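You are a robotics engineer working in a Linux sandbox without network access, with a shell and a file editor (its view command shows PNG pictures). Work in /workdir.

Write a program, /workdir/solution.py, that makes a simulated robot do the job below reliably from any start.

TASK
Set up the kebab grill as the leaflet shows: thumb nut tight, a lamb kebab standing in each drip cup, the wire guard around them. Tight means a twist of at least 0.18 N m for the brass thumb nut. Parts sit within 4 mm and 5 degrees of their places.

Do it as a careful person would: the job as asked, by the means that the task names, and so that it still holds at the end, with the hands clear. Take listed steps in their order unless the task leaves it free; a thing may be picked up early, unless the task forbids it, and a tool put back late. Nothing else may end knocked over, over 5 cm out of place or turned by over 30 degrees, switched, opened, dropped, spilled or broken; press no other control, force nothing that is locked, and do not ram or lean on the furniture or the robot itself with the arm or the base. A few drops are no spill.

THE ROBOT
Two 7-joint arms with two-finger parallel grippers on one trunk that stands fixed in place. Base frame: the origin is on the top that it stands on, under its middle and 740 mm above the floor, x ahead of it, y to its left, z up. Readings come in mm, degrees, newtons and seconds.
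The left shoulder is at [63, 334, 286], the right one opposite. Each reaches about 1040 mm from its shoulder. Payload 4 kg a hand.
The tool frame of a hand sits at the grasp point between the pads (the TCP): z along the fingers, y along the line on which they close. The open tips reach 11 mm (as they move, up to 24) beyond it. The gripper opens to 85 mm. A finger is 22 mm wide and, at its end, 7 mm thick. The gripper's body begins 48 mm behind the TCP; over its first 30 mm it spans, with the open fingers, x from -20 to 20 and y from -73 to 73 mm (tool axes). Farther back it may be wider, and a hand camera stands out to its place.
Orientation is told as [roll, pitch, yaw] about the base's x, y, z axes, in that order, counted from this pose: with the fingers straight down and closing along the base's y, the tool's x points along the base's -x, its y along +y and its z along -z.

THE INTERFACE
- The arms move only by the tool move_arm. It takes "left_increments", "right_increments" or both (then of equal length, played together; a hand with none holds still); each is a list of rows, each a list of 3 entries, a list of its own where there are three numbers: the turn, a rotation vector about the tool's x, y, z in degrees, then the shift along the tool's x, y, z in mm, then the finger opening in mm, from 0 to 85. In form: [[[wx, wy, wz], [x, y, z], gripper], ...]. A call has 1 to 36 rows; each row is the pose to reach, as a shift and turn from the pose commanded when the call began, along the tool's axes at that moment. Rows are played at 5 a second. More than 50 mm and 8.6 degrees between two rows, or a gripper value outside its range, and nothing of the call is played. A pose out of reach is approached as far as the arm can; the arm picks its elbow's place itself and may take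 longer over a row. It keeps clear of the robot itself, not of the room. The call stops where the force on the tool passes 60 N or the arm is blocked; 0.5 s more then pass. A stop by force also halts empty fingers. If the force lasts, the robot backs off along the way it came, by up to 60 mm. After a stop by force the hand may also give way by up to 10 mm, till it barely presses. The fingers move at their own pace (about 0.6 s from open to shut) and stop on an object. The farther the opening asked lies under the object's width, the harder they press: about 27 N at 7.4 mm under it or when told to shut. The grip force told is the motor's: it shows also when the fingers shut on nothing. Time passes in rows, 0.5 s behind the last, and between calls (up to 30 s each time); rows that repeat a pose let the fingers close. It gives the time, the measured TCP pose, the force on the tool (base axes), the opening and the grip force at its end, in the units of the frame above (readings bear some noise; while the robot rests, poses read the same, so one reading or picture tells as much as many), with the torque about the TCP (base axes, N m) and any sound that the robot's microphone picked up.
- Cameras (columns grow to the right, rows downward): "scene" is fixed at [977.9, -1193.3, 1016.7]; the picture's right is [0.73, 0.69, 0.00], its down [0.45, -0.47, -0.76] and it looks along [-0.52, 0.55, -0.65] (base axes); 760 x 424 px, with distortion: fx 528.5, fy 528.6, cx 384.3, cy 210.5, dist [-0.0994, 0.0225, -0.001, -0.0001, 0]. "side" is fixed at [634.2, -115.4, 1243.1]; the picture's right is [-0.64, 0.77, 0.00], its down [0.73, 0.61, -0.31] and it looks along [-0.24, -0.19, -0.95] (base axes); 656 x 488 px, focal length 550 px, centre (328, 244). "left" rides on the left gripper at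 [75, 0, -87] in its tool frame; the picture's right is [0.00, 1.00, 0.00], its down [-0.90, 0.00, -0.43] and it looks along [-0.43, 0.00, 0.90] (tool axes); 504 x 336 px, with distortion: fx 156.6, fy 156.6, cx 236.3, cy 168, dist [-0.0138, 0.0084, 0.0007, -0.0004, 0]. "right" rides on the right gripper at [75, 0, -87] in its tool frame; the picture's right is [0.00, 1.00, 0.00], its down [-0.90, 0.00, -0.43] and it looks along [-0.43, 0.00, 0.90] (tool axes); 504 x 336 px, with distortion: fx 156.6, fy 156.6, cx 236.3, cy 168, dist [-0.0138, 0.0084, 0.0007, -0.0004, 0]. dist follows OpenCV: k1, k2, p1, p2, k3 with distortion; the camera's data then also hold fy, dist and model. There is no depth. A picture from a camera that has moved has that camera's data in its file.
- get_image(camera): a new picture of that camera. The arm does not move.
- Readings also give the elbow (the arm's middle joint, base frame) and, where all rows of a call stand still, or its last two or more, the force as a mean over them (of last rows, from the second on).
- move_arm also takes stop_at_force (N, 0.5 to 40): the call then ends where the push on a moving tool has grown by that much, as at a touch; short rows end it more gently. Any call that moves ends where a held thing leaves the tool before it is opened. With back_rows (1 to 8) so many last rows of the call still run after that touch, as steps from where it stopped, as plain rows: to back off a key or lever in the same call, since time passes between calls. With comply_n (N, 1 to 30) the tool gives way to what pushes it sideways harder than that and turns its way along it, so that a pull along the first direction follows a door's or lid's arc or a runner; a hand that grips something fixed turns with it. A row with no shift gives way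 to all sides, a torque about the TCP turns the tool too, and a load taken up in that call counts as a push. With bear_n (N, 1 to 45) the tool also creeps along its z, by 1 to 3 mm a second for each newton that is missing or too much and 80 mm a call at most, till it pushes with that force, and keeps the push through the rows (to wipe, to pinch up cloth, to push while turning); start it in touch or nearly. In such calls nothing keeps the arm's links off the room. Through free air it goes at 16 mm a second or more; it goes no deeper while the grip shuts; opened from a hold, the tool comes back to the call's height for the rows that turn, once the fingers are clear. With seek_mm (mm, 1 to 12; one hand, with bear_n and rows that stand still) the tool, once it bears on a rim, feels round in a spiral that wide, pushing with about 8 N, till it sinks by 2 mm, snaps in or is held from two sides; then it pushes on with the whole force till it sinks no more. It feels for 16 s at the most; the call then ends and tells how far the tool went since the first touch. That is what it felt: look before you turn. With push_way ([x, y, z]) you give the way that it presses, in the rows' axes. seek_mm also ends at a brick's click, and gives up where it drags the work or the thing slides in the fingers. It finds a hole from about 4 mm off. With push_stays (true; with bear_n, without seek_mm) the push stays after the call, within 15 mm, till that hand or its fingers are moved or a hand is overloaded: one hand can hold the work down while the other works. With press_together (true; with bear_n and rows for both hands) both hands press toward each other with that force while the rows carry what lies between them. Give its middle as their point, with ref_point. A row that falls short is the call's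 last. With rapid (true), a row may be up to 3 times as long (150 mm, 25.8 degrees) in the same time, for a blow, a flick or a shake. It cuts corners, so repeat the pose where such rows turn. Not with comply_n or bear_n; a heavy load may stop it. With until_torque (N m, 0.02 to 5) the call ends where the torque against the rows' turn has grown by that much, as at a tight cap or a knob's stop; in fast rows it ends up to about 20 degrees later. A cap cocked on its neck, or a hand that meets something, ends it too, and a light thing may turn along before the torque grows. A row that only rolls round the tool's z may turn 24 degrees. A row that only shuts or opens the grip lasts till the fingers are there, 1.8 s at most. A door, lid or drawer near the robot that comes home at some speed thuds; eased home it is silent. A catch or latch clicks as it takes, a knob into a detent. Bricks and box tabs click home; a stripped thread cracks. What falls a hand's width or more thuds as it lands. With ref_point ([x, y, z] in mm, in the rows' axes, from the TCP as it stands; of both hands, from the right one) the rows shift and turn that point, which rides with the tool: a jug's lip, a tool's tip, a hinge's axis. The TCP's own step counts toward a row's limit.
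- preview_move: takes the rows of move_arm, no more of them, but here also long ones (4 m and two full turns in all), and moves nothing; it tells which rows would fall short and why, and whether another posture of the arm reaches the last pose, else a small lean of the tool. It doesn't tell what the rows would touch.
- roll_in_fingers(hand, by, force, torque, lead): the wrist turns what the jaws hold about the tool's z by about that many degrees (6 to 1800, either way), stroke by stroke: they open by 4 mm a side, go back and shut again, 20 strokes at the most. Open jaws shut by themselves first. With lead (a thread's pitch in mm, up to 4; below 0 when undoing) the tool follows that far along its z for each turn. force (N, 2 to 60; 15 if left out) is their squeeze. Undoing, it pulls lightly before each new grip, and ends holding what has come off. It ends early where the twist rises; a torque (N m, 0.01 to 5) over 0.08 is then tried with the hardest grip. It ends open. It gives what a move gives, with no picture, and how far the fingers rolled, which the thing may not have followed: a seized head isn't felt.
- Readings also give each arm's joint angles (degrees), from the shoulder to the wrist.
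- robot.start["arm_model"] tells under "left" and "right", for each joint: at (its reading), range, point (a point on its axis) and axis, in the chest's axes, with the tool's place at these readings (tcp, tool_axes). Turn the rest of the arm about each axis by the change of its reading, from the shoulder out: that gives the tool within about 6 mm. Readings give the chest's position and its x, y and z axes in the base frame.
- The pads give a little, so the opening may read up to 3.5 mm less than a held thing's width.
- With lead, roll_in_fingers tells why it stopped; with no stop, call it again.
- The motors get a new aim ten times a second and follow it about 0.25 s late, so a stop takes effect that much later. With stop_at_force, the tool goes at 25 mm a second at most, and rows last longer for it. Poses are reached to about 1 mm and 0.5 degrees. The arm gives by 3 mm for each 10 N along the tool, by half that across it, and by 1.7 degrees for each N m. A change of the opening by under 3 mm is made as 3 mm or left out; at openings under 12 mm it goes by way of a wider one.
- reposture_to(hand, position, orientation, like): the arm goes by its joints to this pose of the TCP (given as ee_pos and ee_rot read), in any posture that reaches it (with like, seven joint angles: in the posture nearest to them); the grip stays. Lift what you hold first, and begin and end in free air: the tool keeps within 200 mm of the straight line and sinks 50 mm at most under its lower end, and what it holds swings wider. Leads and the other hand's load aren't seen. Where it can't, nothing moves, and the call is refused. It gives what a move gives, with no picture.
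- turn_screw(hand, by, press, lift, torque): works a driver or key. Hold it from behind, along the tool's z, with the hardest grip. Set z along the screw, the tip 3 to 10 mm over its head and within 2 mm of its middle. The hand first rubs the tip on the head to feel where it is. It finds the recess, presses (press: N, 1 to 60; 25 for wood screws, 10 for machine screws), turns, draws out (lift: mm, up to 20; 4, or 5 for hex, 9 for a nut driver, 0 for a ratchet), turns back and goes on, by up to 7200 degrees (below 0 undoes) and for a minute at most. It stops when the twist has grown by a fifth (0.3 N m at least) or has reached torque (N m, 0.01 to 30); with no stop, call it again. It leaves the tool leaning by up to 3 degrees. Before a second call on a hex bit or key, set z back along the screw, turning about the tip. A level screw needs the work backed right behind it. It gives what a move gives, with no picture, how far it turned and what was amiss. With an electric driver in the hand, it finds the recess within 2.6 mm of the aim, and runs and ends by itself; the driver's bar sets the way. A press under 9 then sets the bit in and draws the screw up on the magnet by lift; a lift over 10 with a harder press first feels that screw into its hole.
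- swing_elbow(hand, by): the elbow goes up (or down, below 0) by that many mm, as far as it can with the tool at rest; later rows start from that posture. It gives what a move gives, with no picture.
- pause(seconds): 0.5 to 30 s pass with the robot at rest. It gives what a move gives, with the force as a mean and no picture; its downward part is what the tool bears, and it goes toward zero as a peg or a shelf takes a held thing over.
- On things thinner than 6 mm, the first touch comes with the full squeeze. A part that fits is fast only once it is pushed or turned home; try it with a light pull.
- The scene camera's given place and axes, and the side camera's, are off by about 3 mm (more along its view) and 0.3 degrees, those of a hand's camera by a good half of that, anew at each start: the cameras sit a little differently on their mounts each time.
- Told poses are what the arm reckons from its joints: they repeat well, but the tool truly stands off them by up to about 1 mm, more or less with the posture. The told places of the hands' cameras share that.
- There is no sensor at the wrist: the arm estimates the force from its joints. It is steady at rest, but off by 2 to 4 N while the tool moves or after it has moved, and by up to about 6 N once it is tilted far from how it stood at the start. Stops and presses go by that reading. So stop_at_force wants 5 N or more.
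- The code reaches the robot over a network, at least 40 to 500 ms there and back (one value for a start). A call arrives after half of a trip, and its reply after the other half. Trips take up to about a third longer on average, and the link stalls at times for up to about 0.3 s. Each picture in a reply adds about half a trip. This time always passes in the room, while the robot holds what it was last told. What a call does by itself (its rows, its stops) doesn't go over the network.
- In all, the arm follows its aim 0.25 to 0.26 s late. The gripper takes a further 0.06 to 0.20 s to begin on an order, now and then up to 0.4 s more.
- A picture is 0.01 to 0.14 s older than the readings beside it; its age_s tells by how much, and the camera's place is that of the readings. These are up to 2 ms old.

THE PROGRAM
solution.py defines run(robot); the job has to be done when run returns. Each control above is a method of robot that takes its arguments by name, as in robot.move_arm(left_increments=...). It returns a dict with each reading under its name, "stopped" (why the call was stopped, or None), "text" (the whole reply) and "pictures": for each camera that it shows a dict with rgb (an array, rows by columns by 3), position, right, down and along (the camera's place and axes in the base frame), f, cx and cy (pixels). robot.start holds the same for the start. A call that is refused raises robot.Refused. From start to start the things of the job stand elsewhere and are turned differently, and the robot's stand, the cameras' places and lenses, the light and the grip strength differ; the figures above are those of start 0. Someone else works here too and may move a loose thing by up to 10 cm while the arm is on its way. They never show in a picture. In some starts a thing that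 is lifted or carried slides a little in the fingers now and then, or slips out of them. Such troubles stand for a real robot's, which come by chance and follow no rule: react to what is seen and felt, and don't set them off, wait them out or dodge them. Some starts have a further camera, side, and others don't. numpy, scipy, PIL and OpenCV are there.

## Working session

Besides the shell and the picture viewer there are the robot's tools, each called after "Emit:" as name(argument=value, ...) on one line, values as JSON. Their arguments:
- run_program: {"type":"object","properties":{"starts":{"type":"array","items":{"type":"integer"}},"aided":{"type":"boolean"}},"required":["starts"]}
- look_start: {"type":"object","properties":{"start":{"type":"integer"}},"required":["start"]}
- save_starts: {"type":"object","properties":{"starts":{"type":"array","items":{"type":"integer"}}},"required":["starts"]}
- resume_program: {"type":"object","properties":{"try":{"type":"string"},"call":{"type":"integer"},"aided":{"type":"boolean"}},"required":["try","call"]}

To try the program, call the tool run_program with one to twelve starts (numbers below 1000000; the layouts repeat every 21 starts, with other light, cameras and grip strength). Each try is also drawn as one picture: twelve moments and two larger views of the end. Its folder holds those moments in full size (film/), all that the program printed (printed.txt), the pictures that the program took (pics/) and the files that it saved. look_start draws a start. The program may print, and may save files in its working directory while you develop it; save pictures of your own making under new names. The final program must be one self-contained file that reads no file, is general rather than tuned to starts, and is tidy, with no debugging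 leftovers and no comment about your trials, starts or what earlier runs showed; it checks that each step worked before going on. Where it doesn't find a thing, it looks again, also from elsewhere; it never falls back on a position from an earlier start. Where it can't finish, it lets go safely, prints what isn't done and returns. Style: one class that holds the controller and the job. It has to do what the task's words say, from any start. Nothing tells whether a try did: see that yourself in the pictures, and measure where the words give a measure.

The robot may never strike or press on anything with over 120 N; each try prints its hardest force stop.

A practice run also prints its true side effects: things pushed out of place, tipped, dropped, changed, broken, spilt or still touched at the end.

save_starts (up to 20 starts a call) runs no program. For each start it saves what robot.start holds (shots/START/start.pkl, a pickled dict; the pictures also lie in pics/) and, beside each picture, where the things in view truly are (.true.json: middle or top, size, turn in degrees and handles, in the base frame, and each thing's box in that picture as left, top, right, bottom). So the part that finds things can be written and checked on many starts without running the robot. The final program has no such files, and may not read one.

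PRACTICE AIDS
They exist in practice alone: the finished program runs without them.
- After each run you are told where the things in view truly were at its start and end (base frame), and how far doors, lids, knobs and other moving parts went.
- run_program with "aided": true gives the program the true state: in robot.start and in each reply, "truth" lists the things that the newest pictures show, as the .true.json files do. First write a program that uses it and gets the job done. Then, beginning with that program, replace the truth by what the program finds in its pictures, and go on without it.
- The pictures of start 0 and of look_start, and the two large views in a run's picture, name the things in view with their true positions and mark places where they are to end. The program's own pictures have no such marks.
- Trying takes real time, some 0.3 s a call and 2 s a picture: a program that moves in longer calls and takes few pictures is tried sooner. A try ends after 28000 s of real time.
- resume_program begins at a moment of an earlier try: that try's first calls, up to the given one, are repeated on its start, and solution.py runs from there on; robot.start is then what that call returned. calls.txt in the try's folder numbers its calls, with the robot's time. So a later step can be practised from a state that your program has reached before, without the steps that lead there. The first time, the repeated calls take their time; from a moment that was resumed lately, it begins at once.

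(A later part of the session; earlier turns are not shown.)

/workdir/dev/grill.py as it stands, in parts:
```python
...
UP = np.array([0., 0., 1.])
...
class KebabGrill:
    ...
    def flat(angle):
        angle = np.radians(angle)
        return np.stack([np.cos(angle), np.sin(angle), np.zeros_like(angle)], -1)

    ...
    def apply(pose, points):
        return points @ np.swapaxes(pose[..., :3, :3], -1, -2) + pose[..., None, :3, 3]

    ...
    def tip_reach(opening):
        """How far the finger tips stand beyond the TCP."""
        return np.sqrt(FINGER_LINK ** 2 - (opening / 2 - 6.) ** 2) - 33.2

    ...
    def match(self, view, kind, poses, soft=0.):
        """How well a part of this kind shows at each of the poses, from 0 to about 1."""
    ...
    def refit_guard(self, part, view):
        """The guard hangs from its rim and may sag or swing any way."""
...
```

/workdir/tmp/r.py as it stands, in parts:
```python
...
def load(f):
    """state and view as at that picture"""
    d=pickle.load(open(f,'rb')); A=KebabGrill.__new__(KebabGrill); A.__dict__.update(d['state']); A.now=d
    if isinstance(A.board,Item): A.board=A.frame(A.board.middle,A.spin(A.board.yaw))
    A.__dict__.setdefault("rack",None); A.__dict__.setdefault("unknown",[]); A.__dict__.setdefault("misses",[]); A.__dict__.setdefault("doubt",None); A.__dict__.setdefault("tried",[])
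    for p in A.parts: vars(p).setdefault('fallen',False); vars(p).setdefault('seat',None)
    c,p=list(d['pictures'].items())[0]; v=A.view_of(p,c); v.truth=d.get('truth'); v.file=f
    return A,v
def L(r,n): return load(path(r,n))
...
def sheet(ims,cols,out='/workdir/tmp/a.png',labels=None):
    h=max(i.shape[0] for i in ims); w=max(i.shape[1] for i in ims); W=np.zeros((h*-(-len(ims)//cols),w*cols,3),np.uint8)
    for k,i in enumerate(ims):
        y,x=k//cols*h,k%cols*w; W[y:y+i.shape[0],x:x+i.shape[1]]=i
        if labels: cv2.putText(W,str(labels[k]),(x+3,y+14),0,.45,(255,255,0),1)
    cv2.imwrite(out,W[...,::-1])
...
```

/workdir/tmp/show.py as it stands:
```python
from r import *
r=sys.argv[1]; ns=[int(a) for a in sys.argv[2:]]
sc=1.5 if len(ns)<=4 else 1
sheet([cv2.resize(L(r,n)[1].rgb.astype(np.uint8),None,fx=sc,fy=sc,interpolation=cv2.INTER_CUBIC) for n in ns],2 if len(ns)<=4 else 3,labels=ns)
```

```bash
cd /workdir && for s in 55 47; do echo "=== $s"; awk '/DROP/{next} {print}' runs/040_start$s/log.txt | awk -F'[][|]' '$2>1200' | grep -vE 'track|no way' | cut -c1-200 | head -90; done
```

```text
=== 55
[1209|94] lower height 0.3 op 12.7 F [-0.1, -1.0, 0.0] stop stopped in row 7 (right han 
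[1209|95] hold 136 foot moved [-0.4 -0.5  0.5] turned [ 0.  -0.1 -0. ] 13 score 30 
[1218|96] lean 3.4 score 10.3 
[1218|96] seated 138 kebab[ 411.7 -301.5   58. ]/3 [0. 0. 0.] [68.] 
[1240|98] lean 3.2 score 11.6 
[1240|98] seated 144 kebab[ 388.1 -355.5   58. ]/3 [0. 0. 0.] [56.] 
[1246|99] lean 2.5 score 10.0 
[1246|99] seated 146 kebab[ 386.7 -248.4   58. ]/2 [0. 0. 0.] [37.] 
[1252|100] lean 3.2 score 9.8 
[1252|100] seated 148 kebab[ 412.  -301.1   58. ]/3 [0. 0. 0.] [70.] 
[1252|100] -- search [ 344.5 -301.4    0. ] 148 fallen [] missing []
[1252|100] == choose guard[371.5 121.1   0.7]/1 seat None right score 3.0 lean 1>0 
[1256|100] examine [149] guard[370.6 122.7   0. ]/0 moved [-0.9  1.5 -0.7] [77.]
[1259|101] examine [149, 150] guard[371.8 122.    0. ]/0 moved [ 1.2 -0.6  0. ] [76. 60.]
[1268|102] hold 151 foot moved [-0.6 -4.5 -2.6] turned [ 1.1  0.6 -0. ] 46  
[1268|102] take ok op 4.8 F [-0.9, -0.7, -2.0] stop 
[1273|102] !! follow raised RuntimeError('the right hand was stopped on its way (let go)')
[1275|102] -- unload 151 guard[382.   88.4  12.3]/1
[1302|104] lean 3.3 score 7.8 
[1302|104] seated 157 kebab[ 283.  -270.8   58. ]/3 [0. 0. 0.] [51.] 
[1310|105] lean 2.8 score 11.0 
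[1310|105] seated 159 kebab[ 388.2 -247.2   58. ]/3 [0. 0. 0.] [69.] 
[1315|106] lean 2.8 score 9.9 
[1315|106] seated 161 kebab[ 329.5 -235.3   58. ]/3 [0. 0. 0.] [64.] 
[1315|106] -- search [383.6  88.8  86.3] 161 fallen [] missing []
[1315|108] !! choose raised RuntimeError('no hand gets a grip on a guard')
[1334|111] lean 3.3 score 7.3 
[1334|111] seated 167 kebab[ 282.8 -270.7   58. ]/3 [0. 0. 0.] [47.] 
[1342|111] lean 2.8 score 10.8 
[1342|111] seated 169 kebab[ 388.4 -247.    58. ]/3 [0. 0. 0.] [68.] 
[1348|112] lean 2.9 score 10.0 
[1348|112] seated 171 kebab[ 329.7 -235.    58. ]/3 [0. 0. 0.] [60.] 
[1348|113] -- search [372.8  86.7  74.9] 171 fallen [] missing []
[1372|116] lean 3.3 score 11.8 
[1372|116] seated 177 kebab[ 388.4 -355.8   58. ]/3 [0. 0. 0.] [57.] 
[1378|117] lean 2.5 score 9.4 
[1378|117] seated 179 kebab[ 386.6 -248.9   58. ]/2 [0. 0. 0.] [42.] 
[1384|117] lean 3.4 score 10.3 
[1384|117] seated 181 kebab[ 412.  -301.5   58. ]/3 [0. 0. 0.] [71.] 
[1384|118] -- search [ 345.7 -300.7    0. ] 181 fallen [] missing []
[1384|120] !! choose raised RuntimeError('no hand gets a grip on a guard')
[1414|122] lean 3.3 score 7.6 
[1414|122] seated 187 kebab[ 283.3 -271.    58. ]/3 [0. 0. 0.] [50.] 
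[1423|123] lean 2.8 score 11.1 
[1423|123] seated 189 kebab[ 388.2 -247.2   58. ]/3 [0. 0. 0.] [68.] 
[1428|124] lean 2.8 score 10.0 
[1428|124] seated 191 kebab[ 329.5 -235.3   58. ]/3 [0. 0. 0.] [61.] 
[1428|124] -- search [372.6  87.3  74.7] 191 fallen [] missing []
[1428|127] !! choose raised RuntimeError('no hand gets a grip on a guard')
[1447|129] lean 3.5 score 7.1 
[1447|129] seated 197 kebab[ 282.8 -270.1   58. ]/3 [0. 0. 0.] [47.] 
[1456|129] lean 2.9 score 10.8 
[1456|129] seated 199 kebab[ 388.  -247.2   58. ]/3 [0. 0. 0.] [67.] 
[1462|130] lean 2.9 score 10.1 
[1462|130] seated 201 kebab[ 329.3 -235.3   58. ]/3 [0. 0. 0.] [66.] 
[1462|131] -- search [372.4  87.   74.6] 201 fallen [] missing []
[1488|134] lean 3.3 score 11.6 
[1488|134] seated 207 kebab[ 388.1 -355.7   58. ]/3 [0. 0. 0.] [55.] 
[1494|135] lean 3.4 score 9.4 
[1494|135] seated 209 kebab[ 411.6 -301.4   58. ]/3 [0. 0. 0.] [70.] 
[1494|135] -- search [ 345.2 -301.     0. ] 209 fallen [] missing []
[1494|137] !! choose raised RuntimeError('no hand gets a grip on a guard')
[1521|139] lean 3.7 score 6.2 
[1521|139] seated 215 kebab[ 282.7 -269.8   58. ]/4 [0. 0. 0.] [51.] 
[1530|140] lean 2.7 score 11.2 
[1530|140] seated 217 kebab[ 388.1 -247.1   58. ]/3 [0. 0. 0.] [65.] 
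[1535|141] lean 2.8 score 10.1 
[1535|141] seated 219 kebab[ 329.5 -235.2   58. ]/3 [0. 0. 0.] [65.] 
[1535|141] -- search [372.7  87.2  74.8] 219 fallen [] missing []
[1535|144] !! choose raised RuntimeError('no hand gets a grip on a guard')
[1555|145] lean 3.3 score 7.3 
[1555|145] seated 225 kebab[ 283.2 -270.9   58. ]/3 [0. 0. 0.] [48.] 
[1564|146] lean 2.8 score 11.0 
[1564|146] seated 227 kebab[ 388.1 -247.2   58. ]/3 [0. 0. 0.] [69.] 
[1569|147] lean 2.8 score 10.0 
[1569|147] seated 229 kebab[ 329.9 -235.1   58. ]/3 [0. 0. 0.] [62.] 
[1569|148] -- search [372.5  86.8  75. ] 229 fallen [] missing []
[1594|151] lean 3.2 score 11.8 
[1594|151] seated 235 kebab[ 388.2 -355.5   58. ]/3 [0. 0. 0.] [58.] 
[1600|152] lean 3.3 score 8.7 
[1600|152] seated 237 kebab[ 411.4 -301.2   58. ]/3 [0. 0. 0.] [67.] 
[1600|152] -- search [ 345.7 -300.9    0. ] 237 fallen [] missing []
[1600|155] !! choose raised RuntimeError('no hand gets a grip on a guard')
[1629|157] lean 3.3 score 7.7 
[1629|157] seated 243 kebab[ 283.  -270.7   58. ]/3 [0. 0. 0.] [49.] 
[1639|158] lean 2.7 score 10.9 
[1639|158] seated 245 kebab[ 387.8 -247.1   58. ]/3 [0. 0. 0.] [66.] 
[1644|159] lean 2.8 score 10.1 
[1644|159] seated 247 kebab[ 329.6 -235.1   58. ]/3 [0. 0. 0.] [62.] 
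[1644|160] -- search [372.8  86.9  75. ] 247 fallen [] missing []
=== 47
[1213|73] hold 99 foot moved [-4.2 -0.   1.1] turned [ 0.1 -1.4 -0. ] 17 score 22 
[1213|73] hole 99 [-4.  -3.5 10. ]
[1213|73] take ok op 12.5 F [-1.7, -1.1, -1.7] stop 
[1219|75] hold 100 foot moved [-0.3  0.   0. ] turned [-0.  0.  0.] 19 score 24 
[1234|75] lower height -0.2 op 12.5 F [-1.8, -2.4, 1.3] stop stopped in row 6 (left hand 
[1234|76] hold 101 foot moved [-0.2 -0.4  0.4] turned [ 0.1 -0.1 -0. ] 17 score 17 
[1245|77] lean 1.7 score 11.2 
[1245|77] seated 103 kebab[270.4  42.4  58. ]/2 [0. 0. 0.] [68.] 
[1245|77] == choose kebab[359.4 216.3  10. ]/0 seat 2 left score 15.8 lean 15>15 
[1252|77] examine [104] kebab[359.1 216.8  10. ]/0 moved [-0.3  0.5  0. ] [62.]
[1254|78] examine [104, 105] kebab[359.2 216.5  10. ]/0 moved [ 0.1 -0.3  0. ] [61. 64.]
[1272|78] !! take raised RuntimeError('the kebab slipped out')
[1275|78] -- unload 105 kebab[359.9 216.7  45. ]/0
[1293|79] seated 111 cup[313.6 -55.8  48. ]/0 [ 0.6 -0.5  0. ] [95.] 
[1293|79] -- search [359.9 216.7 135. ] 111 fallen [] missing []
[1293|80] == choose kebab[209.5 165.9  10. ]/0 seat 2 left score 15.8 lean 15>15 
[1297|80] examine [112] kebab[209.4 165.7  10. ]/0 moved [-0.1 -0.2  0. ] [57.]
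[1299|80] examine [112, 113] kebab[209.1 165.6  10. ]/0 moved [-0.2 -0.1  0. ] [58. 73.]
[1313|82] hold 114 foot moved [-5.1 -1.2  1.2] turned [ 0.4 -1.7 -0.1] 18 score 26 
[1313|82] hole 114 [-4.  3. 10.]
[1313|82] take ok op 12.5 F [-2.4, -1.0, -2.9] stop 
[1319|83] hold 115 foot moved [-0.1  0.7 -0.1] turned [-0.2  0.   0.1] 10 score 26 
[1335|83] lower height 0.1 op 12.5 F [-3.1, -3.2, 0.1] stop stopped in row 7 (left hand 
[1335|84] hold 116 foot moved [-0.3  0.1  0.1] turned [-0. -0.  0.] 14 score 26 
[1345|85] lean 2.2 score 13.1 
[1345|85] seated 118 kebab[316.6  77.2  58. ]/2 [0. 0. 0.] [42.] 
[1345|86] == choose kebab[237.4 225.1  10. ]/0 seat 5 left score 16.3 lean 15>15 
[1355|86] examine [119] kebab[236.8 225.1  10. ]/0 moved [-0.6 -0.   0. ] [55.]
[1357|86] examine [119, 120] kebab[237.1 224.6  10. ]/0 moved [ 0.3 -0.4  0. ] [55. 67.]
[1370|87] hold 121 foot moved [ 1.6  0.3 -0.5] turned [-0.   0.7  0. ] 13 score 30 
[1370|87] hole 121 [ 2.  -1.5 10. ]
[1370|87] take ok op 12.8 F [-2.1, -1.2, -1.5] stop 
[1379|89] hold 122 foot moved [ 0.4 -0.4  3.2] turned [ 0.1 -0.2 -0. ] 16 score 28 
[1396|89] lower height -0.3 op 12.8 F [-2.6, -1.6, 2.9] stop stopped in row 7 (left hand 
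[1396|90] hold 123 foot moved [ 0.  -0.1  0.4] turned [ 0.1  0.1 -0. ] 17 score 28 
[1407|91] lean 1.4 score 11.2 
[1407|91] seated 125 kebab[313.8 -55.5  58. ]/1 [0. 0. 0.] [66.] 
[1407|92] == choose kebab[361.3 213.6  10. ]/0 seat 4 left score 15.5 lean 15>15 
[1412|92] examine [126] kebab[362.5 213.9  10. ]/0 moved [1.2 0.4 0. ] [52.]
[1420|92] examine [126, 127] kebab[361.9 213.9  10. ]/0 moved [-0.6 -0.1  0. ] [52. 45.]
[1432|94] hold 128 foot moved [ 7.1 -1.1 -2. ] turned [ 0.3  2.5 -0.1] 14 score 32 
[1432|94] hole 128 [-4.5  6.5 10. ]
[1432|94] take ok op 12.8 F [-2.0, -1.7, -0.6] stop 
[1446|96] hold 129 foot moved [0.9 0.3 0.2] turned [-0.1  0.4  0. ] 9 score 41 
[1462|96] lower height -0.5 op 12.8 F [-1.1, -1.5, 1.9] stop stopped in row 7 (left hand 
[1462|98] hold 130 foot moved [-0.3  0.2  0.2] turned [ 0.  -0.1 -0. ] 9 score 43 
[1475|98] lean 2.6 score 9.7 
[1475|98] seated 132 kebab[268.4 -17.8  58. ]/3 [0. 0. 0.] [65.] 
[1475|99] == choose kebab[381.6 172.7  10. ]/0 seat 1 left score 16.1 lean 15>15 
[1479|99] examine [133] kebab[378.8 175.5  10. ]/0 moved [-2.8  2.8  0. ] [69.]
[1482|99] examine [133, 134] kebab[378.8 175.5  10. ]/0 moved [-0.  0.  0.] [69. 63.]
[1495|100] hold 135 foot moved [ 7.9  0.6 -2. ] turned [-0.   2.9  0. ] 18 score 28 
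[1495|100] hole 135 [ 8. -2. 10.]
[1495|100] take ok op 12.8 F [-3.8, -0.7, 0.8] stop 
[1499|101] hold 136 foot moved [ 0.9 -0.4 -0.1] turned [ 0.   0.4 -0. ] 12 score 30 
[1515|102] lower height -0.1 op 12.8 F [-2.4, -1.9, 1.3] stop stopped in row 7 (left hand 
[1515|103] hold 137 foot moved [-0.3 -0.6  0. ] turned [ 0.2 -0.1 -0.1] 13 score 30 
[1526|103] lean 3.0 score 12.2 
[1526|104] seated 139 kebab[375.3  62.3  58. ]/3 [0. 0. 0.] [43.] 
[1526|105] == choose kebab[261.7 173.1  10. ]/0 seat 6 left score 15.9 lean 15>15 
[1533|105] examine [140] kebab[261.  177.9  10. ]/0 moved [-0.7  4.8  0. ] [80.]
[1536|106] examine [140, 141] kebab[261.2 177.8  10. ]/0 moved [ 0.2 -0.   0. ] [80. 74.]
[1550|107] hold 142 foot moved [ 5.8  1.2 -2.3] turned [-0.3  2.3  0.1] 21 score 29 
[1550|107] hole 142 [-10.5   0.5  10. ]
[1550|107] take ok op 12.8 F [-0.4, -2.3, -1.0] stop 
[1561|110] hold 143 foot moved [0.1 0.3 0.5] turned [-0.2 -0.   0.1] 9 score 35 
[1577|110] lower height 0.1 op 12.8 F [-3.2, -1.7, 0.8] stop stopped in row 7 (left hand 
[1577|111] hold 144 foot moved [ 0.  -0.2  0.3] turned [ 0.   0.1 -0. ] 9 score 35 
[1588|112] lean 3.2 score 10.2 
[1588|112] seated 146 kebab[370.6 -45.4  58. ]/3 [0. 0. 0.] [45.] 
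[1588|113] == choose kebab[321.6 167.3  10. ]/0 seat 0 left score 15.9 lean 15>15 
[1593|114] examine [147] kebab[320.4 167.4  10. ]/0 moved [-1.1  0.1  0. ] [61.]
[1595|114] examine [147, 148] kebab[320.6 167.5  10. ]/0 moved [0.2 0.1 0. ] [61. 71.]
[1606|115] hold 149 foot moved [ 7.3 -0.5 -2.3] turned [ 0.1  2.8 -0. ] 20 score 30 
[1606|115] hole 149 [ 6.5  4.5 10. ]
[1606|115] take ok op 12.8 F [-2.4, -3.0, -1.1] stop 
[1616|117] hold 150 foot moved [ 0.  -0.1  0.4] turned [ 0. -0. -0.] 9 score 37 
[1633|117] lower height -0.1 op 12.5 F [-1.4, -2.1, 3.7] stop stopped in row 7 (left hand 
[1633|119] hold 151 foot moved [-0.3  0.2  0.3] turned [-0.1 -0.1  0. ] 9 score 29 
[1644|119] lean 3.0 score 10.0 
[1644|119] seated 153 kebab[399.4   7.5  58. ]/3 [0. 0. 0.] [24.] 
[1667|121] -- search [330.9  10.2   0. ] 157 fallen [] missing []
[1667|122] == choose guard[253.8 489.2   1.9]/0 seat None left score 7.0 lean 0>0 
[1677|123] examine [158] guard[254.7 488.2   0. ]/0 moved [ 0.9 -1.1 -1.9] [78.]
[1684|123] examine [158, 159] guard[254.8 487.7   0. ]/0 moved [ 0.  -0.5  0. ] [77. 62.]
[1694|123] hold 160 foot moved [-1.7 -1.   1.2] turned [-0.8 -0.7 -0. ] 48  
[1694|123] take ok op 5.1 F [-0.5, -3.4, -1.9] stop 
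[1700|124] !! follow raised RuntimeError('the left hand was stopped on its way (let go)')
[1703|124] -- unload 160 guard[259.7 476.   12.2]/1
[1716|125] -- search [258.4 475.   86.2] 164 fallen [] missing []
```

```bash
cd /workdir && awk -F'[][|]' '$2>1700' runs/040_start47/log.txt | grep -vE 'no way' | cut -c1-200 | head -50; grep -n 'MOVED' runs/040_start47/log.txt | head
```

```text
[1703|124] -- unload 160 guard[259.7 476.   12.2]/1
[1716|125] track 161 [330.9   9.9   0. ] -2.0 went 1.5 
[1716|125] -- search [258.4 475.   86.2] 164 fallen [] missing []
[1716|126] == choose guard[262.  492.9   1.7]/0 seat None left score 7.0 lean 0>0 
[1720|126] examine [165] guard[262.6 493.    0. ]/0 moved [ 0.6  0.  -1.7] [79.]
[1728|126] examine [165, 166] guard[262.2 492.2   0. ]/0 moved [-0.4 -0.8  0. ] [79. 64.]
[1740|127] hold 167 foot moved [-1.  -0.9  1.3] turned [-0.8 -0.5  0. ] 48  
[1740|127] take ok op 5.1 F [-1.1, -1.2, -1.5] stop 
[1750|127] hold 168 foot moved [ 1.9 31.3 16.1] turned [-9.9  2.4 -0.1] 60  
[1752|128] hold 169 foot moved [-0.7 18.8  6.8] turned [-6.5 -0.2  0.2] 57  
[1755|128] hold 170 foot moved [-3.5 23.9  5.3] turned [-8.4 -0.9  0.5] 55  
[1770|128] !! lower raised RuntimeError('the guard slipped out')
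[1773|128] -- unload 170 guard[330.6  10.   10.2]/0
[1801|133] track 171 [330.9   9.9   0. ] -2.0 went 0.0 
[1806|134] track 175 [326.7  10.5   0. ] -1.5 went 4.8 
[1811|135] lean 1.0 score 1.6 !! WEAK
[1818|135] track 177 [326.7  10.5   0. ] -1.5 went 0.0 
[1825|136] lean 3.1 score 0.2 !! WEAK
[1825|136] seated 178 kebab[266.6  42.3  58. ]/2 [0. 0. 0.] [4.] !! NOT SEATED
[1825|136] -- gone kebab[266.6  42.3  58. ]/2 [-6.  0. -2.  6.]
[1829|137] track 179 [332.3  12.    0. ] 0.5 went 7.8 !! MOVED
[1834|138] lean 7.8 score 3.0 !! WEAK
[1839|139] track 181 [332.3  12.    0. ] 0.5 went 0.0 
[1846|140] lean 8.1 score 3.5 !! WEAK
[1846|140] seated 182 kebab[315.6  78.   58. ]/2 [0. 0. 0.] [2.] !! NOT SEATED
[1846|140] -- gone kebab[315.6  78.   58. ]/2 [-9. 10.  4.  6.]
[1850|141] track 183 [327.3   7.6   0. ] 0.0 went 7.2 !! MOVED
[1855|142] lean 2.3 score 0.5 !! WEAK
[1860|143] track 185 [327.3   7.6   0. ] 0.0 went 0.0 
[1866|143] lean 0.9 score 1.1 !! WEAK
[1866|143] seated 186 kebab[370.6  60.8  58. ]/3 [0. 0. 0.] [2.] !! NOT SEATED
[1866|143] -- gone kebab[370.6  60.8  58. ]/3 [-23.   4.  10.]
[1869|144] track 187 [327.3   7.6   0. ] 0.0 went 0.0 
[1876|145] lean 4.7 score 0.9 !! WEAK
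[1883|146] track 189 [327.3   7.6   0. ] 0.0 went 0.0 
[1888|147] lean 1.8 score 1.1 !! WEAK
[1888|147] seated 190 kebab[369.2 -46.   58. ]/3 [0. 0. 0.] [21.] !! NOT SEATED
[1888|147] -- gone kebab[369.2 -46.   58. ]/3 [20. 30. 10.]
[1891|148] track 191 [330.    8.4   0. ] 0.3 went 3.1 
[1898|148] lean 4.4 score 1.6 !! WEAK
[1902|149] track 193 [328.7   5.5   0. ] 2.0 went 4.9 
[1908|150] lean 4.8 score 1.5 !! WEAK
[1908|150] seated 194 kebab[397.2   7.3  58. ]/3 [0. 0. 0.] [5.] !! NOT SEATED
[1908|150] -- gone kebab[397.2   7.3  58. ]/3 [ 4. 11.  0.]
[1912|151] track 195 [328.5   9.    0. ] -0.3 went 5.8 !! MOVED
[1919|152] lean 3.9 score 1.6 !! WEAK
[1924|153] track 197 [324.    9.8   0. ] -0.5 went 4.7 
[1931|153] lean 2.3 score 2.3 !! WEAK
[1931|153] seated 198 kebab[262.8 -19.8  58. ]/3 [0. 0. 0.] [4.] !! NOT SEATED
[1931|153] -- gone kebab[262.8 -19.8  58. ]/3 [-7.  3.  6.]
2:[21|2] track 2 [329.8  10.4   0. ] -2.3 went 86.7 !! MOVED
274:[1829|137] track 179 [332.3  12.    0. ] 0.5 went 7.8 !! MOVED
280:[1850|141] track 183 [327.3   7.6   0. ] 0.0 went 7.2 !! MOVED
298:[1912|151] track 195 [328.5   9.    0. ] -0.3 went 5.8 !! MOVED
```

View /workdir/runs/040_start47/film.png

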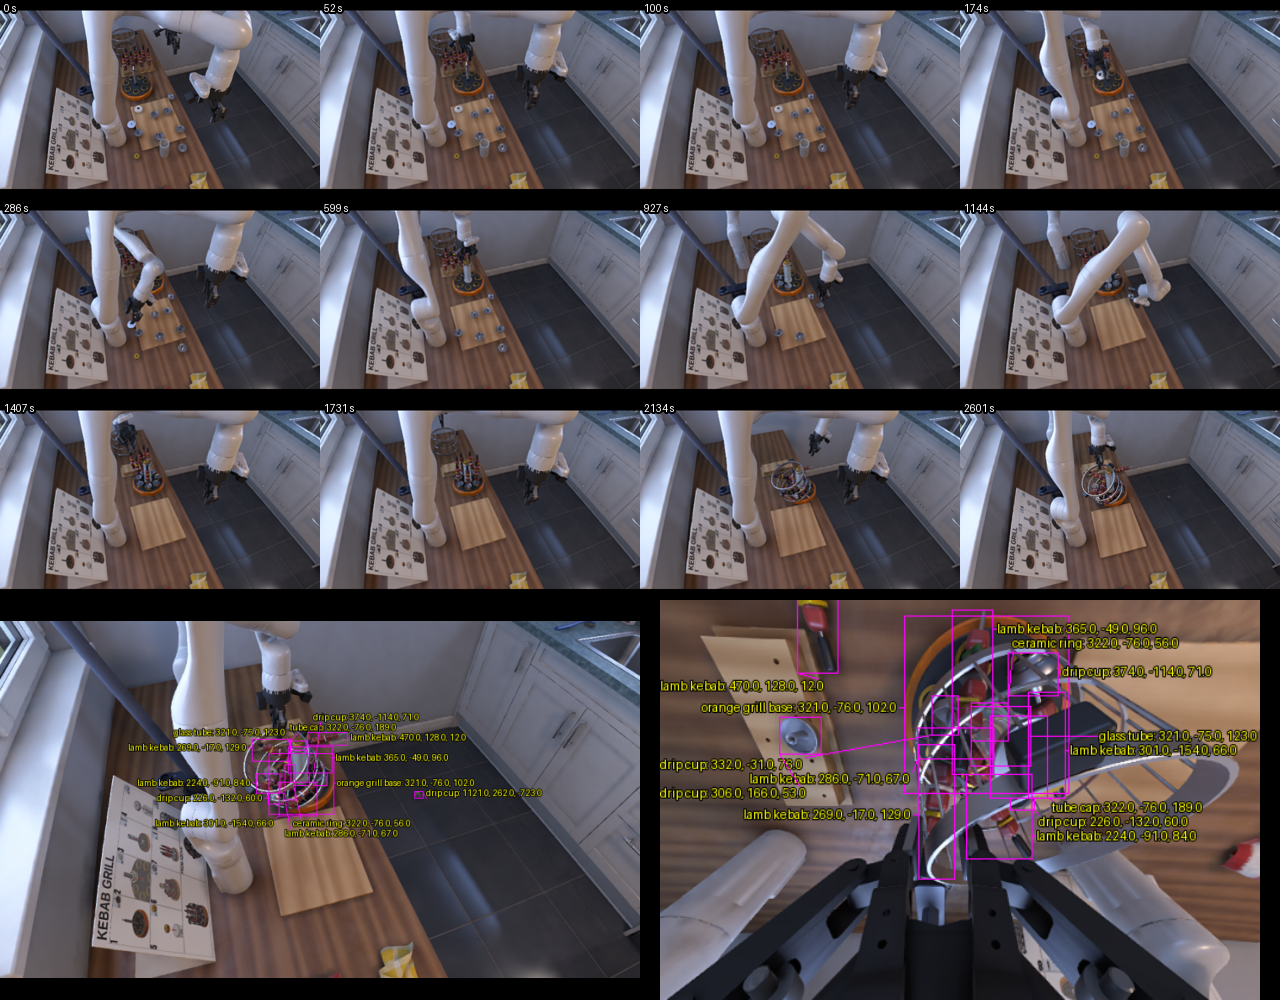

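```bash
cd /workdir/tmp && python show.py 040_start47 160 166 167 168 169 170 && cat > t10.py <<'E'
from r import *
for n in (160,167,168,169,170):
    A,v=L('040_start47',n)
    g=A.load['left']
    print(n,A.now['time'],A.now['left_ee_pos'],A.now['left_ee_rot'],A.now['left_opening'],A.now['left_grasp_force'],A.now['left_force'],A.now['left_torque'], g.hold[:3,3], g.grip.tilt, g.grip.local[:3,3])
E
python t10.py; grep -h -A3 'choose guard' ../runs/0{39,40}*/log.txt | grep -c .; for f in ../runs/0{39,40}*/log.txt; do echo $f $(awk '/choose guard/{f=1} f&&/hold/{print}' $f | sed 's/.*turned//'| tr '\n' ' '); done
```

```text
160 1694.2 [260.3, 585.3, 201.5] [0.4, 0.2, -2.9] 5.1 29.5 [-0.5, -3.4, -1.9] [0.79, -0.07, 0.09] [ -0.8 -97.4 156.6] 0 [  0.   97.5 156.4]
167 1739.5 [278.4, 588.6, 202.4] [0.3, 0.0, -9.7] 5.1 29.2 [-1.1, -1.2, -1.5] [0.52, -0.2, 0.03] [ -0.7 -96.9 156.9] 0 [  0.   97.5 156.4]
168 1750.1 [230.3, 12.3, 418.6] [-0.5, 0.4, 88.2] 5.1 29.7 [-0.5, -2.5, -2.6] [0.41, 0.06, 0.03] [ -1.7 -97.8 158.2] 0 [  0.   97.5 156.4]
169 1752.5 [232.5, 7.0, 421.4] [-10.5, -1.8, 88.1] 6.1 30.9 [-1.4, -0.3, -2.3] [0.06, 0.17, 0.0] [  0.1 -66.5 174.3] 0 [  0.   97.5 156.4]
170 1754.9 [231.8, 6.9, 421.1] [-17.1, -1.3, 88.4] 7.0 30.7 [-3.0, -2.0, -1.6] [0.33, -0.1, 0.14] [ -0.5 -47.7 181.1] 0 [  0.   97.5 156.4]
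134
../runs/039_start21/log.txt [-1.4 -1.1 -0. ] 48 [ 0.7 -0.5 0. ] 44
../runs/039_start26/log.txt [-1.5 0.3 0. ] 46 [ 1. 0.9 -0. ] 40
../runs/039_start31/log.txt [ 1.4 -0.5 0. ] 52 [0.2 0.6 0. ] 52
../runs/039_start32/log.txt [-1.3 0.2 0. ] 53 [ 0.1 -0.4 0. ] 42
../runs/039_start34/log.txt
../runs/039_start35/log.txt [ 1.1 0.7 -0. ] 53 [ 0.3 0.1 -0. ] 46
../runs/039_start36/log.txt [ 1.3 0.2 -0. ] 52 [0. 0.1 0. ] 50
../runs/039_start37/log.txt [3.6 0.6 1.2] 56 [0.8 0.7 0. ] 51 [ 1.1 0.1 -0. ] 52
../runs/039_start38/log.txt [-0.3 0.2 0. ] 44 [-1. -0.7 0. ] 37
../runs/039_start39/log.txt
../runs/039_start40/log.txt [ 1. -0.4 -0. ] 50 [-1.2 1.1 0. ] 49
../runs/039_start9/log.txt
../runs/040_start24/log.txt [-1.2 0.3 -0. ] 47 [ 0.8 0.8 -0. ] 38
../runs/040_start29/log.txt [ 0.2 -0.7 -0. ] 51 [0.8 0.9 0. ] 52 [ 0.7 -0.5 -0. ] 52
../runs/040_start43/log.txt [ 1.7 -1.4 0. ] 48 [0.2 2.2 0.1] 52 [-0.1 0.2 0. ] 52
../runs/040_start44/log.txt [ 1.2 -0.1 0. ] 45 [0.3 0.9 0. ] 49
../runs/040_start46/log.txt [ 1.1 0.3 -0. ] 53 [-0.8 0.2 -0. ] 45 [ 0.6 0.7 -0. ] 40
../runs/040_start47/log.txt [-0.8 -0.7 -0. ] 48 [-0.8 -0.5 0. ] 48 [-9.9 2.4 -0.1] 60 [-6.5 -0.2 0.2] 57 [-8.4 -0.9 0.5] 55 [0. 0. 0.] 26 [0. 0. 0.] 26 [0. 0. 0.] 25
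../runs/040_start48/log.txt [0.5 0. 0. ] 49 [1. 0.2 0. ] 50 [ 0.4 -0.1 -0. ] 48
../runs/040_start49/log.txt [ 0.9 -0.5 0. ] 51 [0.6 1.1 0. ] 53 [-0.1 -0. 0. ] 53
../runs/040_start51/log.txt [ 0.9 -0.5 -0. ] 50 [0.1 0.2 0. ] 49
../runs/040_start54/log.txt [-1.1 -0.5 0. ] 47 [1.2 0.2 0. ] 49 [0.4 0.6 0. ] 50
../runs/040_start55/log.txt [ 1.1 0.6 -0. ] 46
../runs/040_start60/log.txt
```

View /workdir/tmp/a.png

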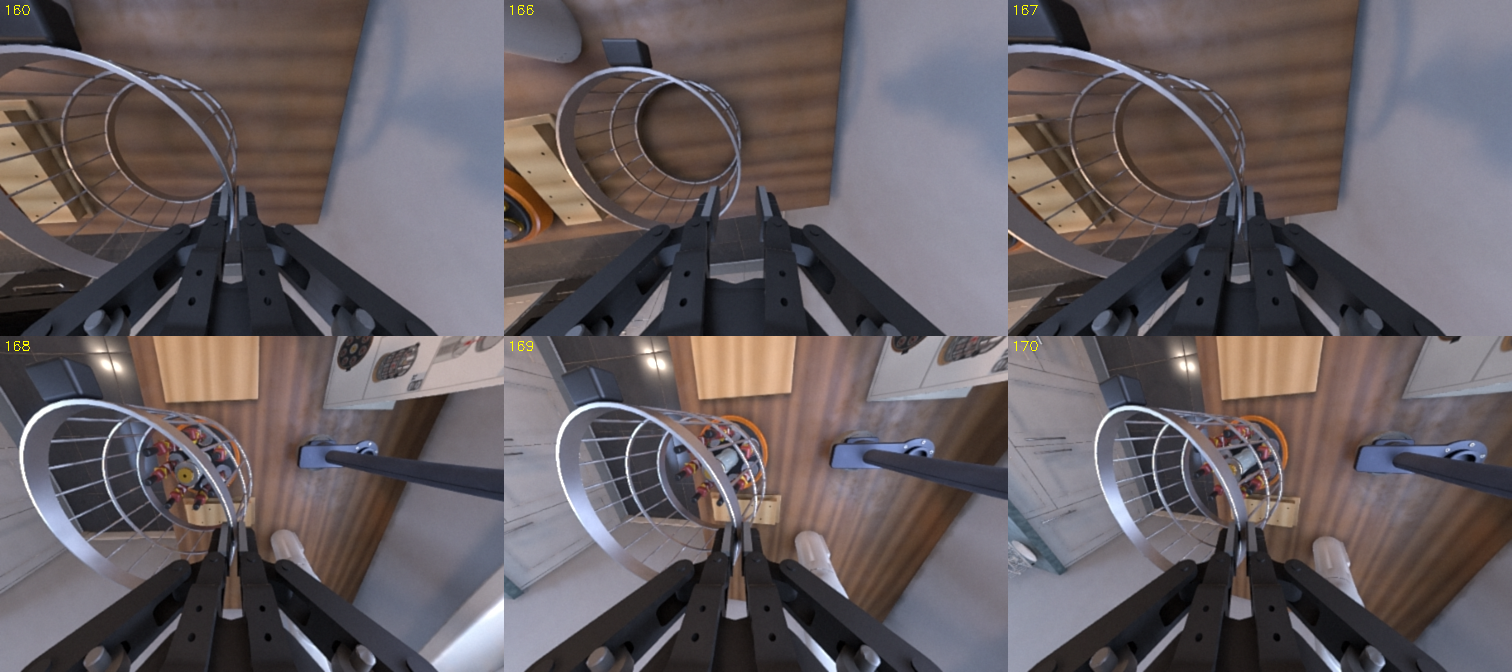

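```bash
cd /workdir/tmp && cat > t10.py <<'E'
from r import *
ims=[]
for n in (160,167,168,169,170):
    A,v=L('040_start47',n)
    im=cv2.resize(v.rgb[150:290,186:286].astype(np.uint8),None,fx=3,fy=3,interpolation=cv2.INTER_CUBIC)
    im=(255*(im/255.)**.6).astype(np.uint8)
    ims.append(im)
    g=A.load['left']; 
    import copy
    h=copy.copy(g); 
    for k in range(2): A.refit_guard(h,v)
    P=h.hold
    # band top point nearest the tcp
    pts=A.apply(P,97.5*A.flat(np.arange(0,360,.5))+148*UP); p=pts[np.linalg.norm(pts[:,:2],axis=1).argmin()]
    print(n,'band top in tool',p,'tilt',np.degrees(np.arccos(-P[2,2])).round(1),'tip',A.tip_reach(v.gap).round(1), round(A.match(v,'guard',(v.tool@P)[None],0)[0],2))
sheet(ims,5,labels=(160,167,168,169,170))
E
python t10.py; grep -n "move_arm\|get_image" ../runs/040_start47/calls.txt | awk '$2>1727 && $2<1775' | tr '\n' ';'
```

```text
160 band top in tool [ 0.1 -3.6  8.1] tilt 1.3 tip 23.8 0.42
167 band top in tool [-0.2 -3.4  8.6] tilt 1.3 tip 23.8 0.42
168 band top in tool [-0.1  1.2 10.6] tilt 11.0 tip 23.8 0.5
169 band top in tool [-0.2  0.9 10.9] tilt 17.4 tip 23.9 0.48
170 band top in tool [ 0.2 -0.5 10.8] tilt 25.8 tip 23.9 0.46
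754:754 1727.6 s move_arm;755:755 1728.0 s get_image;756:756 1730.8 s move_arm;757:757 1731.8 s move_arm;758:758 1732.9 s move_arm;759:759 1734.0 s move_arm;760:760 1736.2 s move_arm;761:761 1738.1 s move_arm;762:762 1739.5 s move_arm;763:763 1739.9 s get_image;764:764 1743.8 s move_arm;765:765 1747.1 s move_arm;766:766 1750.1 s move_arm;767:767 1750.5 s get_image;768:768 1752.5 s move_arm;769:769 1752.8 s get_image;770:770 1754.9 s move_arm;771:771 1755.3 s get_image;772:772 1757.3 s move_arm;773:773 1758.4 s move_arm;774:774 1759.4 s move_arm;775:775 1768.2 s move_arm;776:776 1769.5 s move_arm;777:777 1771.3 s move_arm;778:778 1772.8 s move_arm;
```

View /workdir/tmp/a.png

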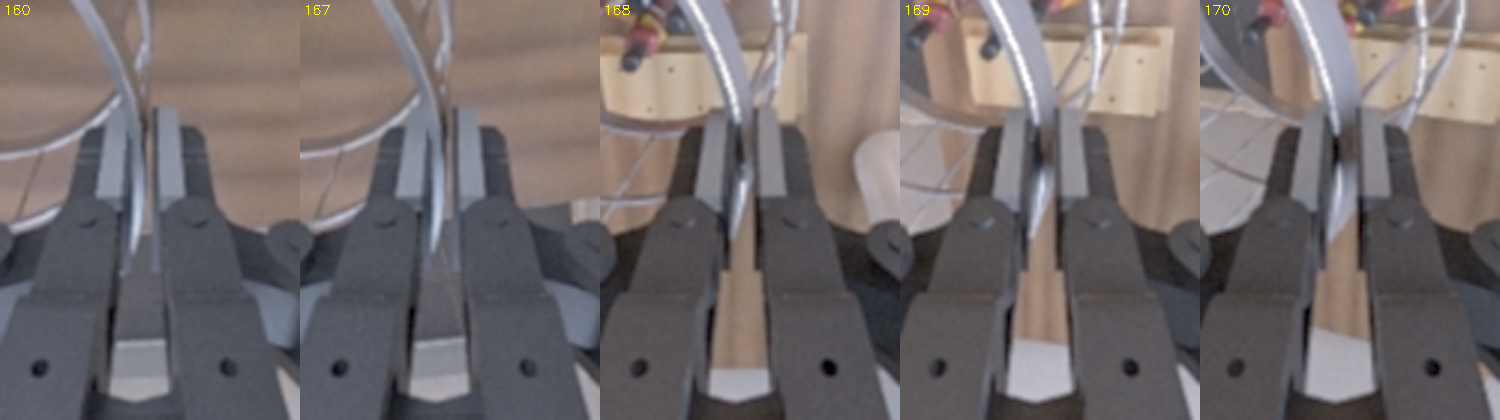

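```bash
cd /workdir && awk -F'[][|]' '$2>960' runs/040_start60/log.txt | grep -vE 'no way|track' | cut -c1-200 | head -90; for f in runs/0{39,40}*/log.txt; do echo -n $(awk '/choose guard/{f=1} f&&/take ok/{print $5}' $f) " "; done
```

```text
[962|65] examine [91] kebab[207.8 -84.9  10. ]/0 moved [-0.7 -0.9  0. ] [63.]
[964|65] examine [91, 92] kebab[208.7 -84.9  10. ]/0 moved [0.9 0.  0. ] [64. 55.]
[979|65] !! take raised RuntimeError('the kebab slipped out')
[982|65] -- unload 92 kebab[208.3 -85.   45. ]/0
[995|67] anyhow 97 2 kebab[ 224.3 -121.    11.3]/88 mid [ 314.1 -124.5   15.2] 0.36
[995|69] anyhow 97 3 kebab[ 223.8 -121.1   13.9]/88 mid [ 313.7 -124.4   16.7] 0.31
[1028|71] anyhow 100 3 kebab[ 227.2 -125.8   23.6]/94 mid [ 316.9 -125.1   16.7] 0.41
[1028|71] -- search [208.5 -85.  135. ] 100 fallen ['kebab[ 227.2 -125.8   23.6]/94'] missing []
[1028|89] == choose kebab[236.6 -25.   10. ]/0 seat 4 left score 15.7 lean 15>15 
[1052|89] examine [101] kebab[237.3 -24.9  10. ]/0 moved [0.7 0.1 0. ] [65.]
[1053|89] examine [101, 102] kebab[237.2 -25.2  10. ]/0 moved [-0.1 -0.3  0. ] [63. 71.]
[1063|91] hold 103 foot moved [ 4.4 -3.4 19.7] turned [ 1.1 -0.3 -0.3] 32 score 20 
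[1063|91] hole 103 [-2.5 -3.  10. ]
[1063|91] take ok op 12.7 F [0.7, -3.3, -1.8] stop 
[1070|93] hold 104 foot moved [-8.3  0.2  2.5] turned [-0.1 -3.1 -0. ] 30 score 21 
[1073|94] hold 105 foot moved [-1.7  0.6  0.8] turned [-0.1 -0.7  0. ] 31 score 20 
[1086|94] lower height 0.9 op 12.7 F [-1.1, -2.5, 0.3] stop stopped in row 7 (left hand 
[1086|95] hold 106 foot moved [-0.4 -0.4  0.6] turned [ 0.1 -0.3 -0. ] 33 score 20 
[1098|96] lean 2.6 score 12.1 
[1098|96] seated 108 kebab[ 182.2 -266.5   58. ]/3 [0. 0. 0.] [55.] 
[1098|116] wander 8
[1098|117] == choose kebab[299.3 -25.6  10. ]/0 seat 5 right score 15.9 lean 15>15 
[1131|117] examine [109] kebab[299.7 -24.6  10. ]/0 moved [0.5 1.  0. ] [62.]
[1133|117] examine [109, 110] kebab[299.1 -24.   10. ]/0 moved [-0.6  0.6  0. ] [62. 50.]
[1145|118] hold 111 foot moved [-2.7 -1.4  0.3] turned [ 0.  -0.6 -0. ] 11 score 30 
[1145|118] hole 111 [-3.  -5.5 10. ]
[1145|118] take ok op 13.3 F [-1.5, -0.7, -1.6] stop 
[1156|120] hold 112 foot moved [ 1.   0.6 -0.4] turned [-0.   0.4  0. ] 18 score 31 
[1170|120] lower height 0.5 op 13.3 F [1.2, -1.6, -0.4] stop stopped in row 5 (right han 
[1170|121] hold 113 foot moved [-0.3  0.4  0.1] turned [-0.  -0.1  0. ] 19 score 33 
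[1181|122] lean 2.7 score 11.1 
[1181|122] seated 115 kebab[ 227.1 -306.1   58. ]/3 [0. 0. 0.] [69.] 
[1181|142] == choose kebab[359.1 -33.5  10. ]/0 seat 3 left score 15.5 lean 15>15 
[1213|142] examine [116] kebab[358.7 -33.6  10. ]/0 moved [-0.4 -0.1  0. ] [49.]
[1215|142] examine [116, 117] kebab[359.2 -34.1  10. ]/0 moved [ 0.5 -0.5  0. ] [45. 50.]
[1227|144] hold 118 foot moved [-5.2  0.7  1.1] turned [-0.2 -1.7  0.1] 7 score 28 
[1227|144] hole 118 [-4.5  6.  10. ]
[1227|144] take ok op 13.3 F [0.9, -1.6, -0.8] stop 
[1234|145] hold 119 foot moved [-9.5 -0.9  3. ] turned [ 0.2 -3.6 -0. ] 19 score 23 
[1237|147] hold 120 foot moved [-0.7 -0.4  0.3] turned [ 0.1 -0.2 -0. ] 18 score 24 
[1251|147] lower height 0.9 op 13.3 F [0.0, -3.7, 3.4] stop stopped in row 6 (left hand) 
[1251|148] hold 121 foot moved [ 0.3 -0.5  0.1] turned [ 0.1  0.  -0. ] 16 score 22 
[1261|149] lean 3.2 score 9.6 
[1261|149] seated 123 kebab[ 184.2 -208.    58. ]/3 [0. 0. 0.] [39.] 
[1261|170] == choose kebab[321.2 -82.6  10. ]/0 seat 6 right score 16.2 lean 15>15 
[1293|170] examine [124] kebab[322.3 -84.5  10. ]/0 moved [ 1.1 -1.9  0. ] [54.]
[1294|170] examine [124, 125] kebab[322.4 -84.9  10. ]/0 moved [ 0.1 -0.4  0. ] [52. 59.]
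[1307|170] !! take raised RuntimeError('the kebab slipped out')
[1310|170] -- unload 125 kebab[322.8 -83.7  45. ]/0
[1327|173] lean 2.5 score 14.2 
[1327|173] seated 131 kebab[ 182.2 -267.7   58. ]/3 [0. 0. 0.] [68.] 
[1327|173] -- search [322.8 -84.  135. ] 131 fallen ['kebab[ 227.2 -125.8   23.6]/94'] missing []
[1327|191] == choose kebab[321.  -85.7  10. ]/0 seat 6 right score 16.2 lean 15>15 
[1349|191] examine [132] kebab[321.2 -86.3  10. ]/0 moved [ 0.2 -0.5  0. ] [53.]
[1350|192] examine [132, 133] kebab[321.4 -86.3  10. ]/0 moved [ 0.3 -0.   0. ] [53. 62.]
[1362|192] !! take raised RuntimeError('the kebab slipped out')
[1364|192] -- unload 133 kebab[321.9 -85.5  45. ]/0
[1384|194] lean 2.6 score 14.0 
[1384|194] seated 139 kebab[ 182.7 -267.2   58. ]/3 [0. 0. 0.] [69.] 
[1384|195] -- search [321.8 -85.9 135. ] 139 fallen ['kebab[ 227.2 -125.8   23.6]/94'] missing []
[1394|196] -- search [ 245.2 -240.1    0. ] 143 fallen ['kebab[ 227.2 -125.8   23.6]/94'] missing []
[1394|218] == choose kebab[319.8 -87.8  10. ]/0 seat 6 right score 16.2 lean 15>15 
[1419|218] examine [144] kebab[320.  -87.6  10. ]/0 moved [0.3 0.2 0. ] [51.]
[1421|218] examine [144, 145] kebab[320. -88.  10.]/0 moved [-0.  -0.4  0. ] [49. 62.]
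[1433|220] hold 146 foot moved [ 6.7 -1.4 -1.8] turned [ 0.4  2.2 -0.1] 19 score 30 
[1433|220] hole 146 [ 5.  6. 10.]
[1433|220] take ok op 13.3 F [1.3, 0.0, -3.0] stop 
[1437|221] hold 147 foot moved [ 0.5  0.5 -0.3] turned [-0.   0.3  0. ] 19 score 35 
[1450|222] lower height 0.2 op 13.3 F [0.4, -0.5, 0.6] stop stopped in row 5 (right hand 
[1450|223] hold 148 foot moved [-0.5  0.3  0.4] turned [-0.1 -0.2  0. ] 17 score 36 
[1460|224] lean 3.9 score 11.8 
[1460|224] seated 150 kebab[ 286.2 -295.7   58. ]/4 [0. 0. 0.] [69.] 
[1460|243] == choose kebab[380.6 -78.   10. ]/0 seat 2 left score 16.0 lean 15>15 
[1493|243] examine [151] kebab[380.3 -77.6  10. ]/0 moved [-0.3  0.5  0. ] [64.]
[1495|243] examine [151, 152] kebab[380.2 -77.7  10. ]/0 moved [-0.1 -0.1  0. ] [64. 41.]
[1507|244] hold 153 foot moved [ 3.2  1.1 -1.1] turned [-0.3  1.1  0.1] 13 score 24 
[1507|244] hole 153 [ 3.5 -0.5 10. ]
[1507|244] take ok op 13.3 F [-0.8, -2.9, -0.1] stop 
[1510|246] hold 154 foot moved [ 0.9 -0.8  2.9] turned [ 0.1 -0.1 -0. ] 21 score 24 
[1522|246] lower height 0.2 op 13.3 F [1.4, -3.3, 0.8] stop stopped in row 6 (left hand) 
[1522|247] hold 155 foot moved [-0.4 -0.8  0.1] turned [ 0.2 -0.2 -0.1] 17 score 24 
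[1533|248] lean 1.7 score 10.6 
[1533|248] seated 157 kebab[ 233.8 -172.1   58. ]/2 [0. 0. 0.] [48.] 
[1533|269] == choose kebab[261.1 -78.   10. ]/0 seat 0 right score 16.1 lean 15>15 
[1566|269] examine [158] kebab[258.6 -73.6  10. ]/0 moved [-2.5  4.5  0. ] [71.]
[1567|269] examine [158, 159] kebab[259.1 -73.4  10. ]/0 moved [0.5 0.1 0. ] [70. 69.]
[1579|270] hold 160 foot moved [ 4.2  1.2 -1.3] turned [-0.3  1.5  0.1] 21 score 33 
[1579|270] hole 160 [ 4.5 -3.5 10. ]
[1579|270] take ok op 13.3 F [0.5, -0.2, -2.0] stop 
[1583|272] hold 161 foot moved [ 0.7  0.2 -0.1] turned [-0.1  0.3  0. ] 8 score 32 
4.6  5.3  3.2  4.8   5.1  3.1  5.6 3.6  5.3   3.1   4.9  3.2 3.5  3.7  4.8  4.8 4.8  5.1 5.1 14.1  3.1 3.1  3.2  3.3  3.2 4.4  4.8   
```

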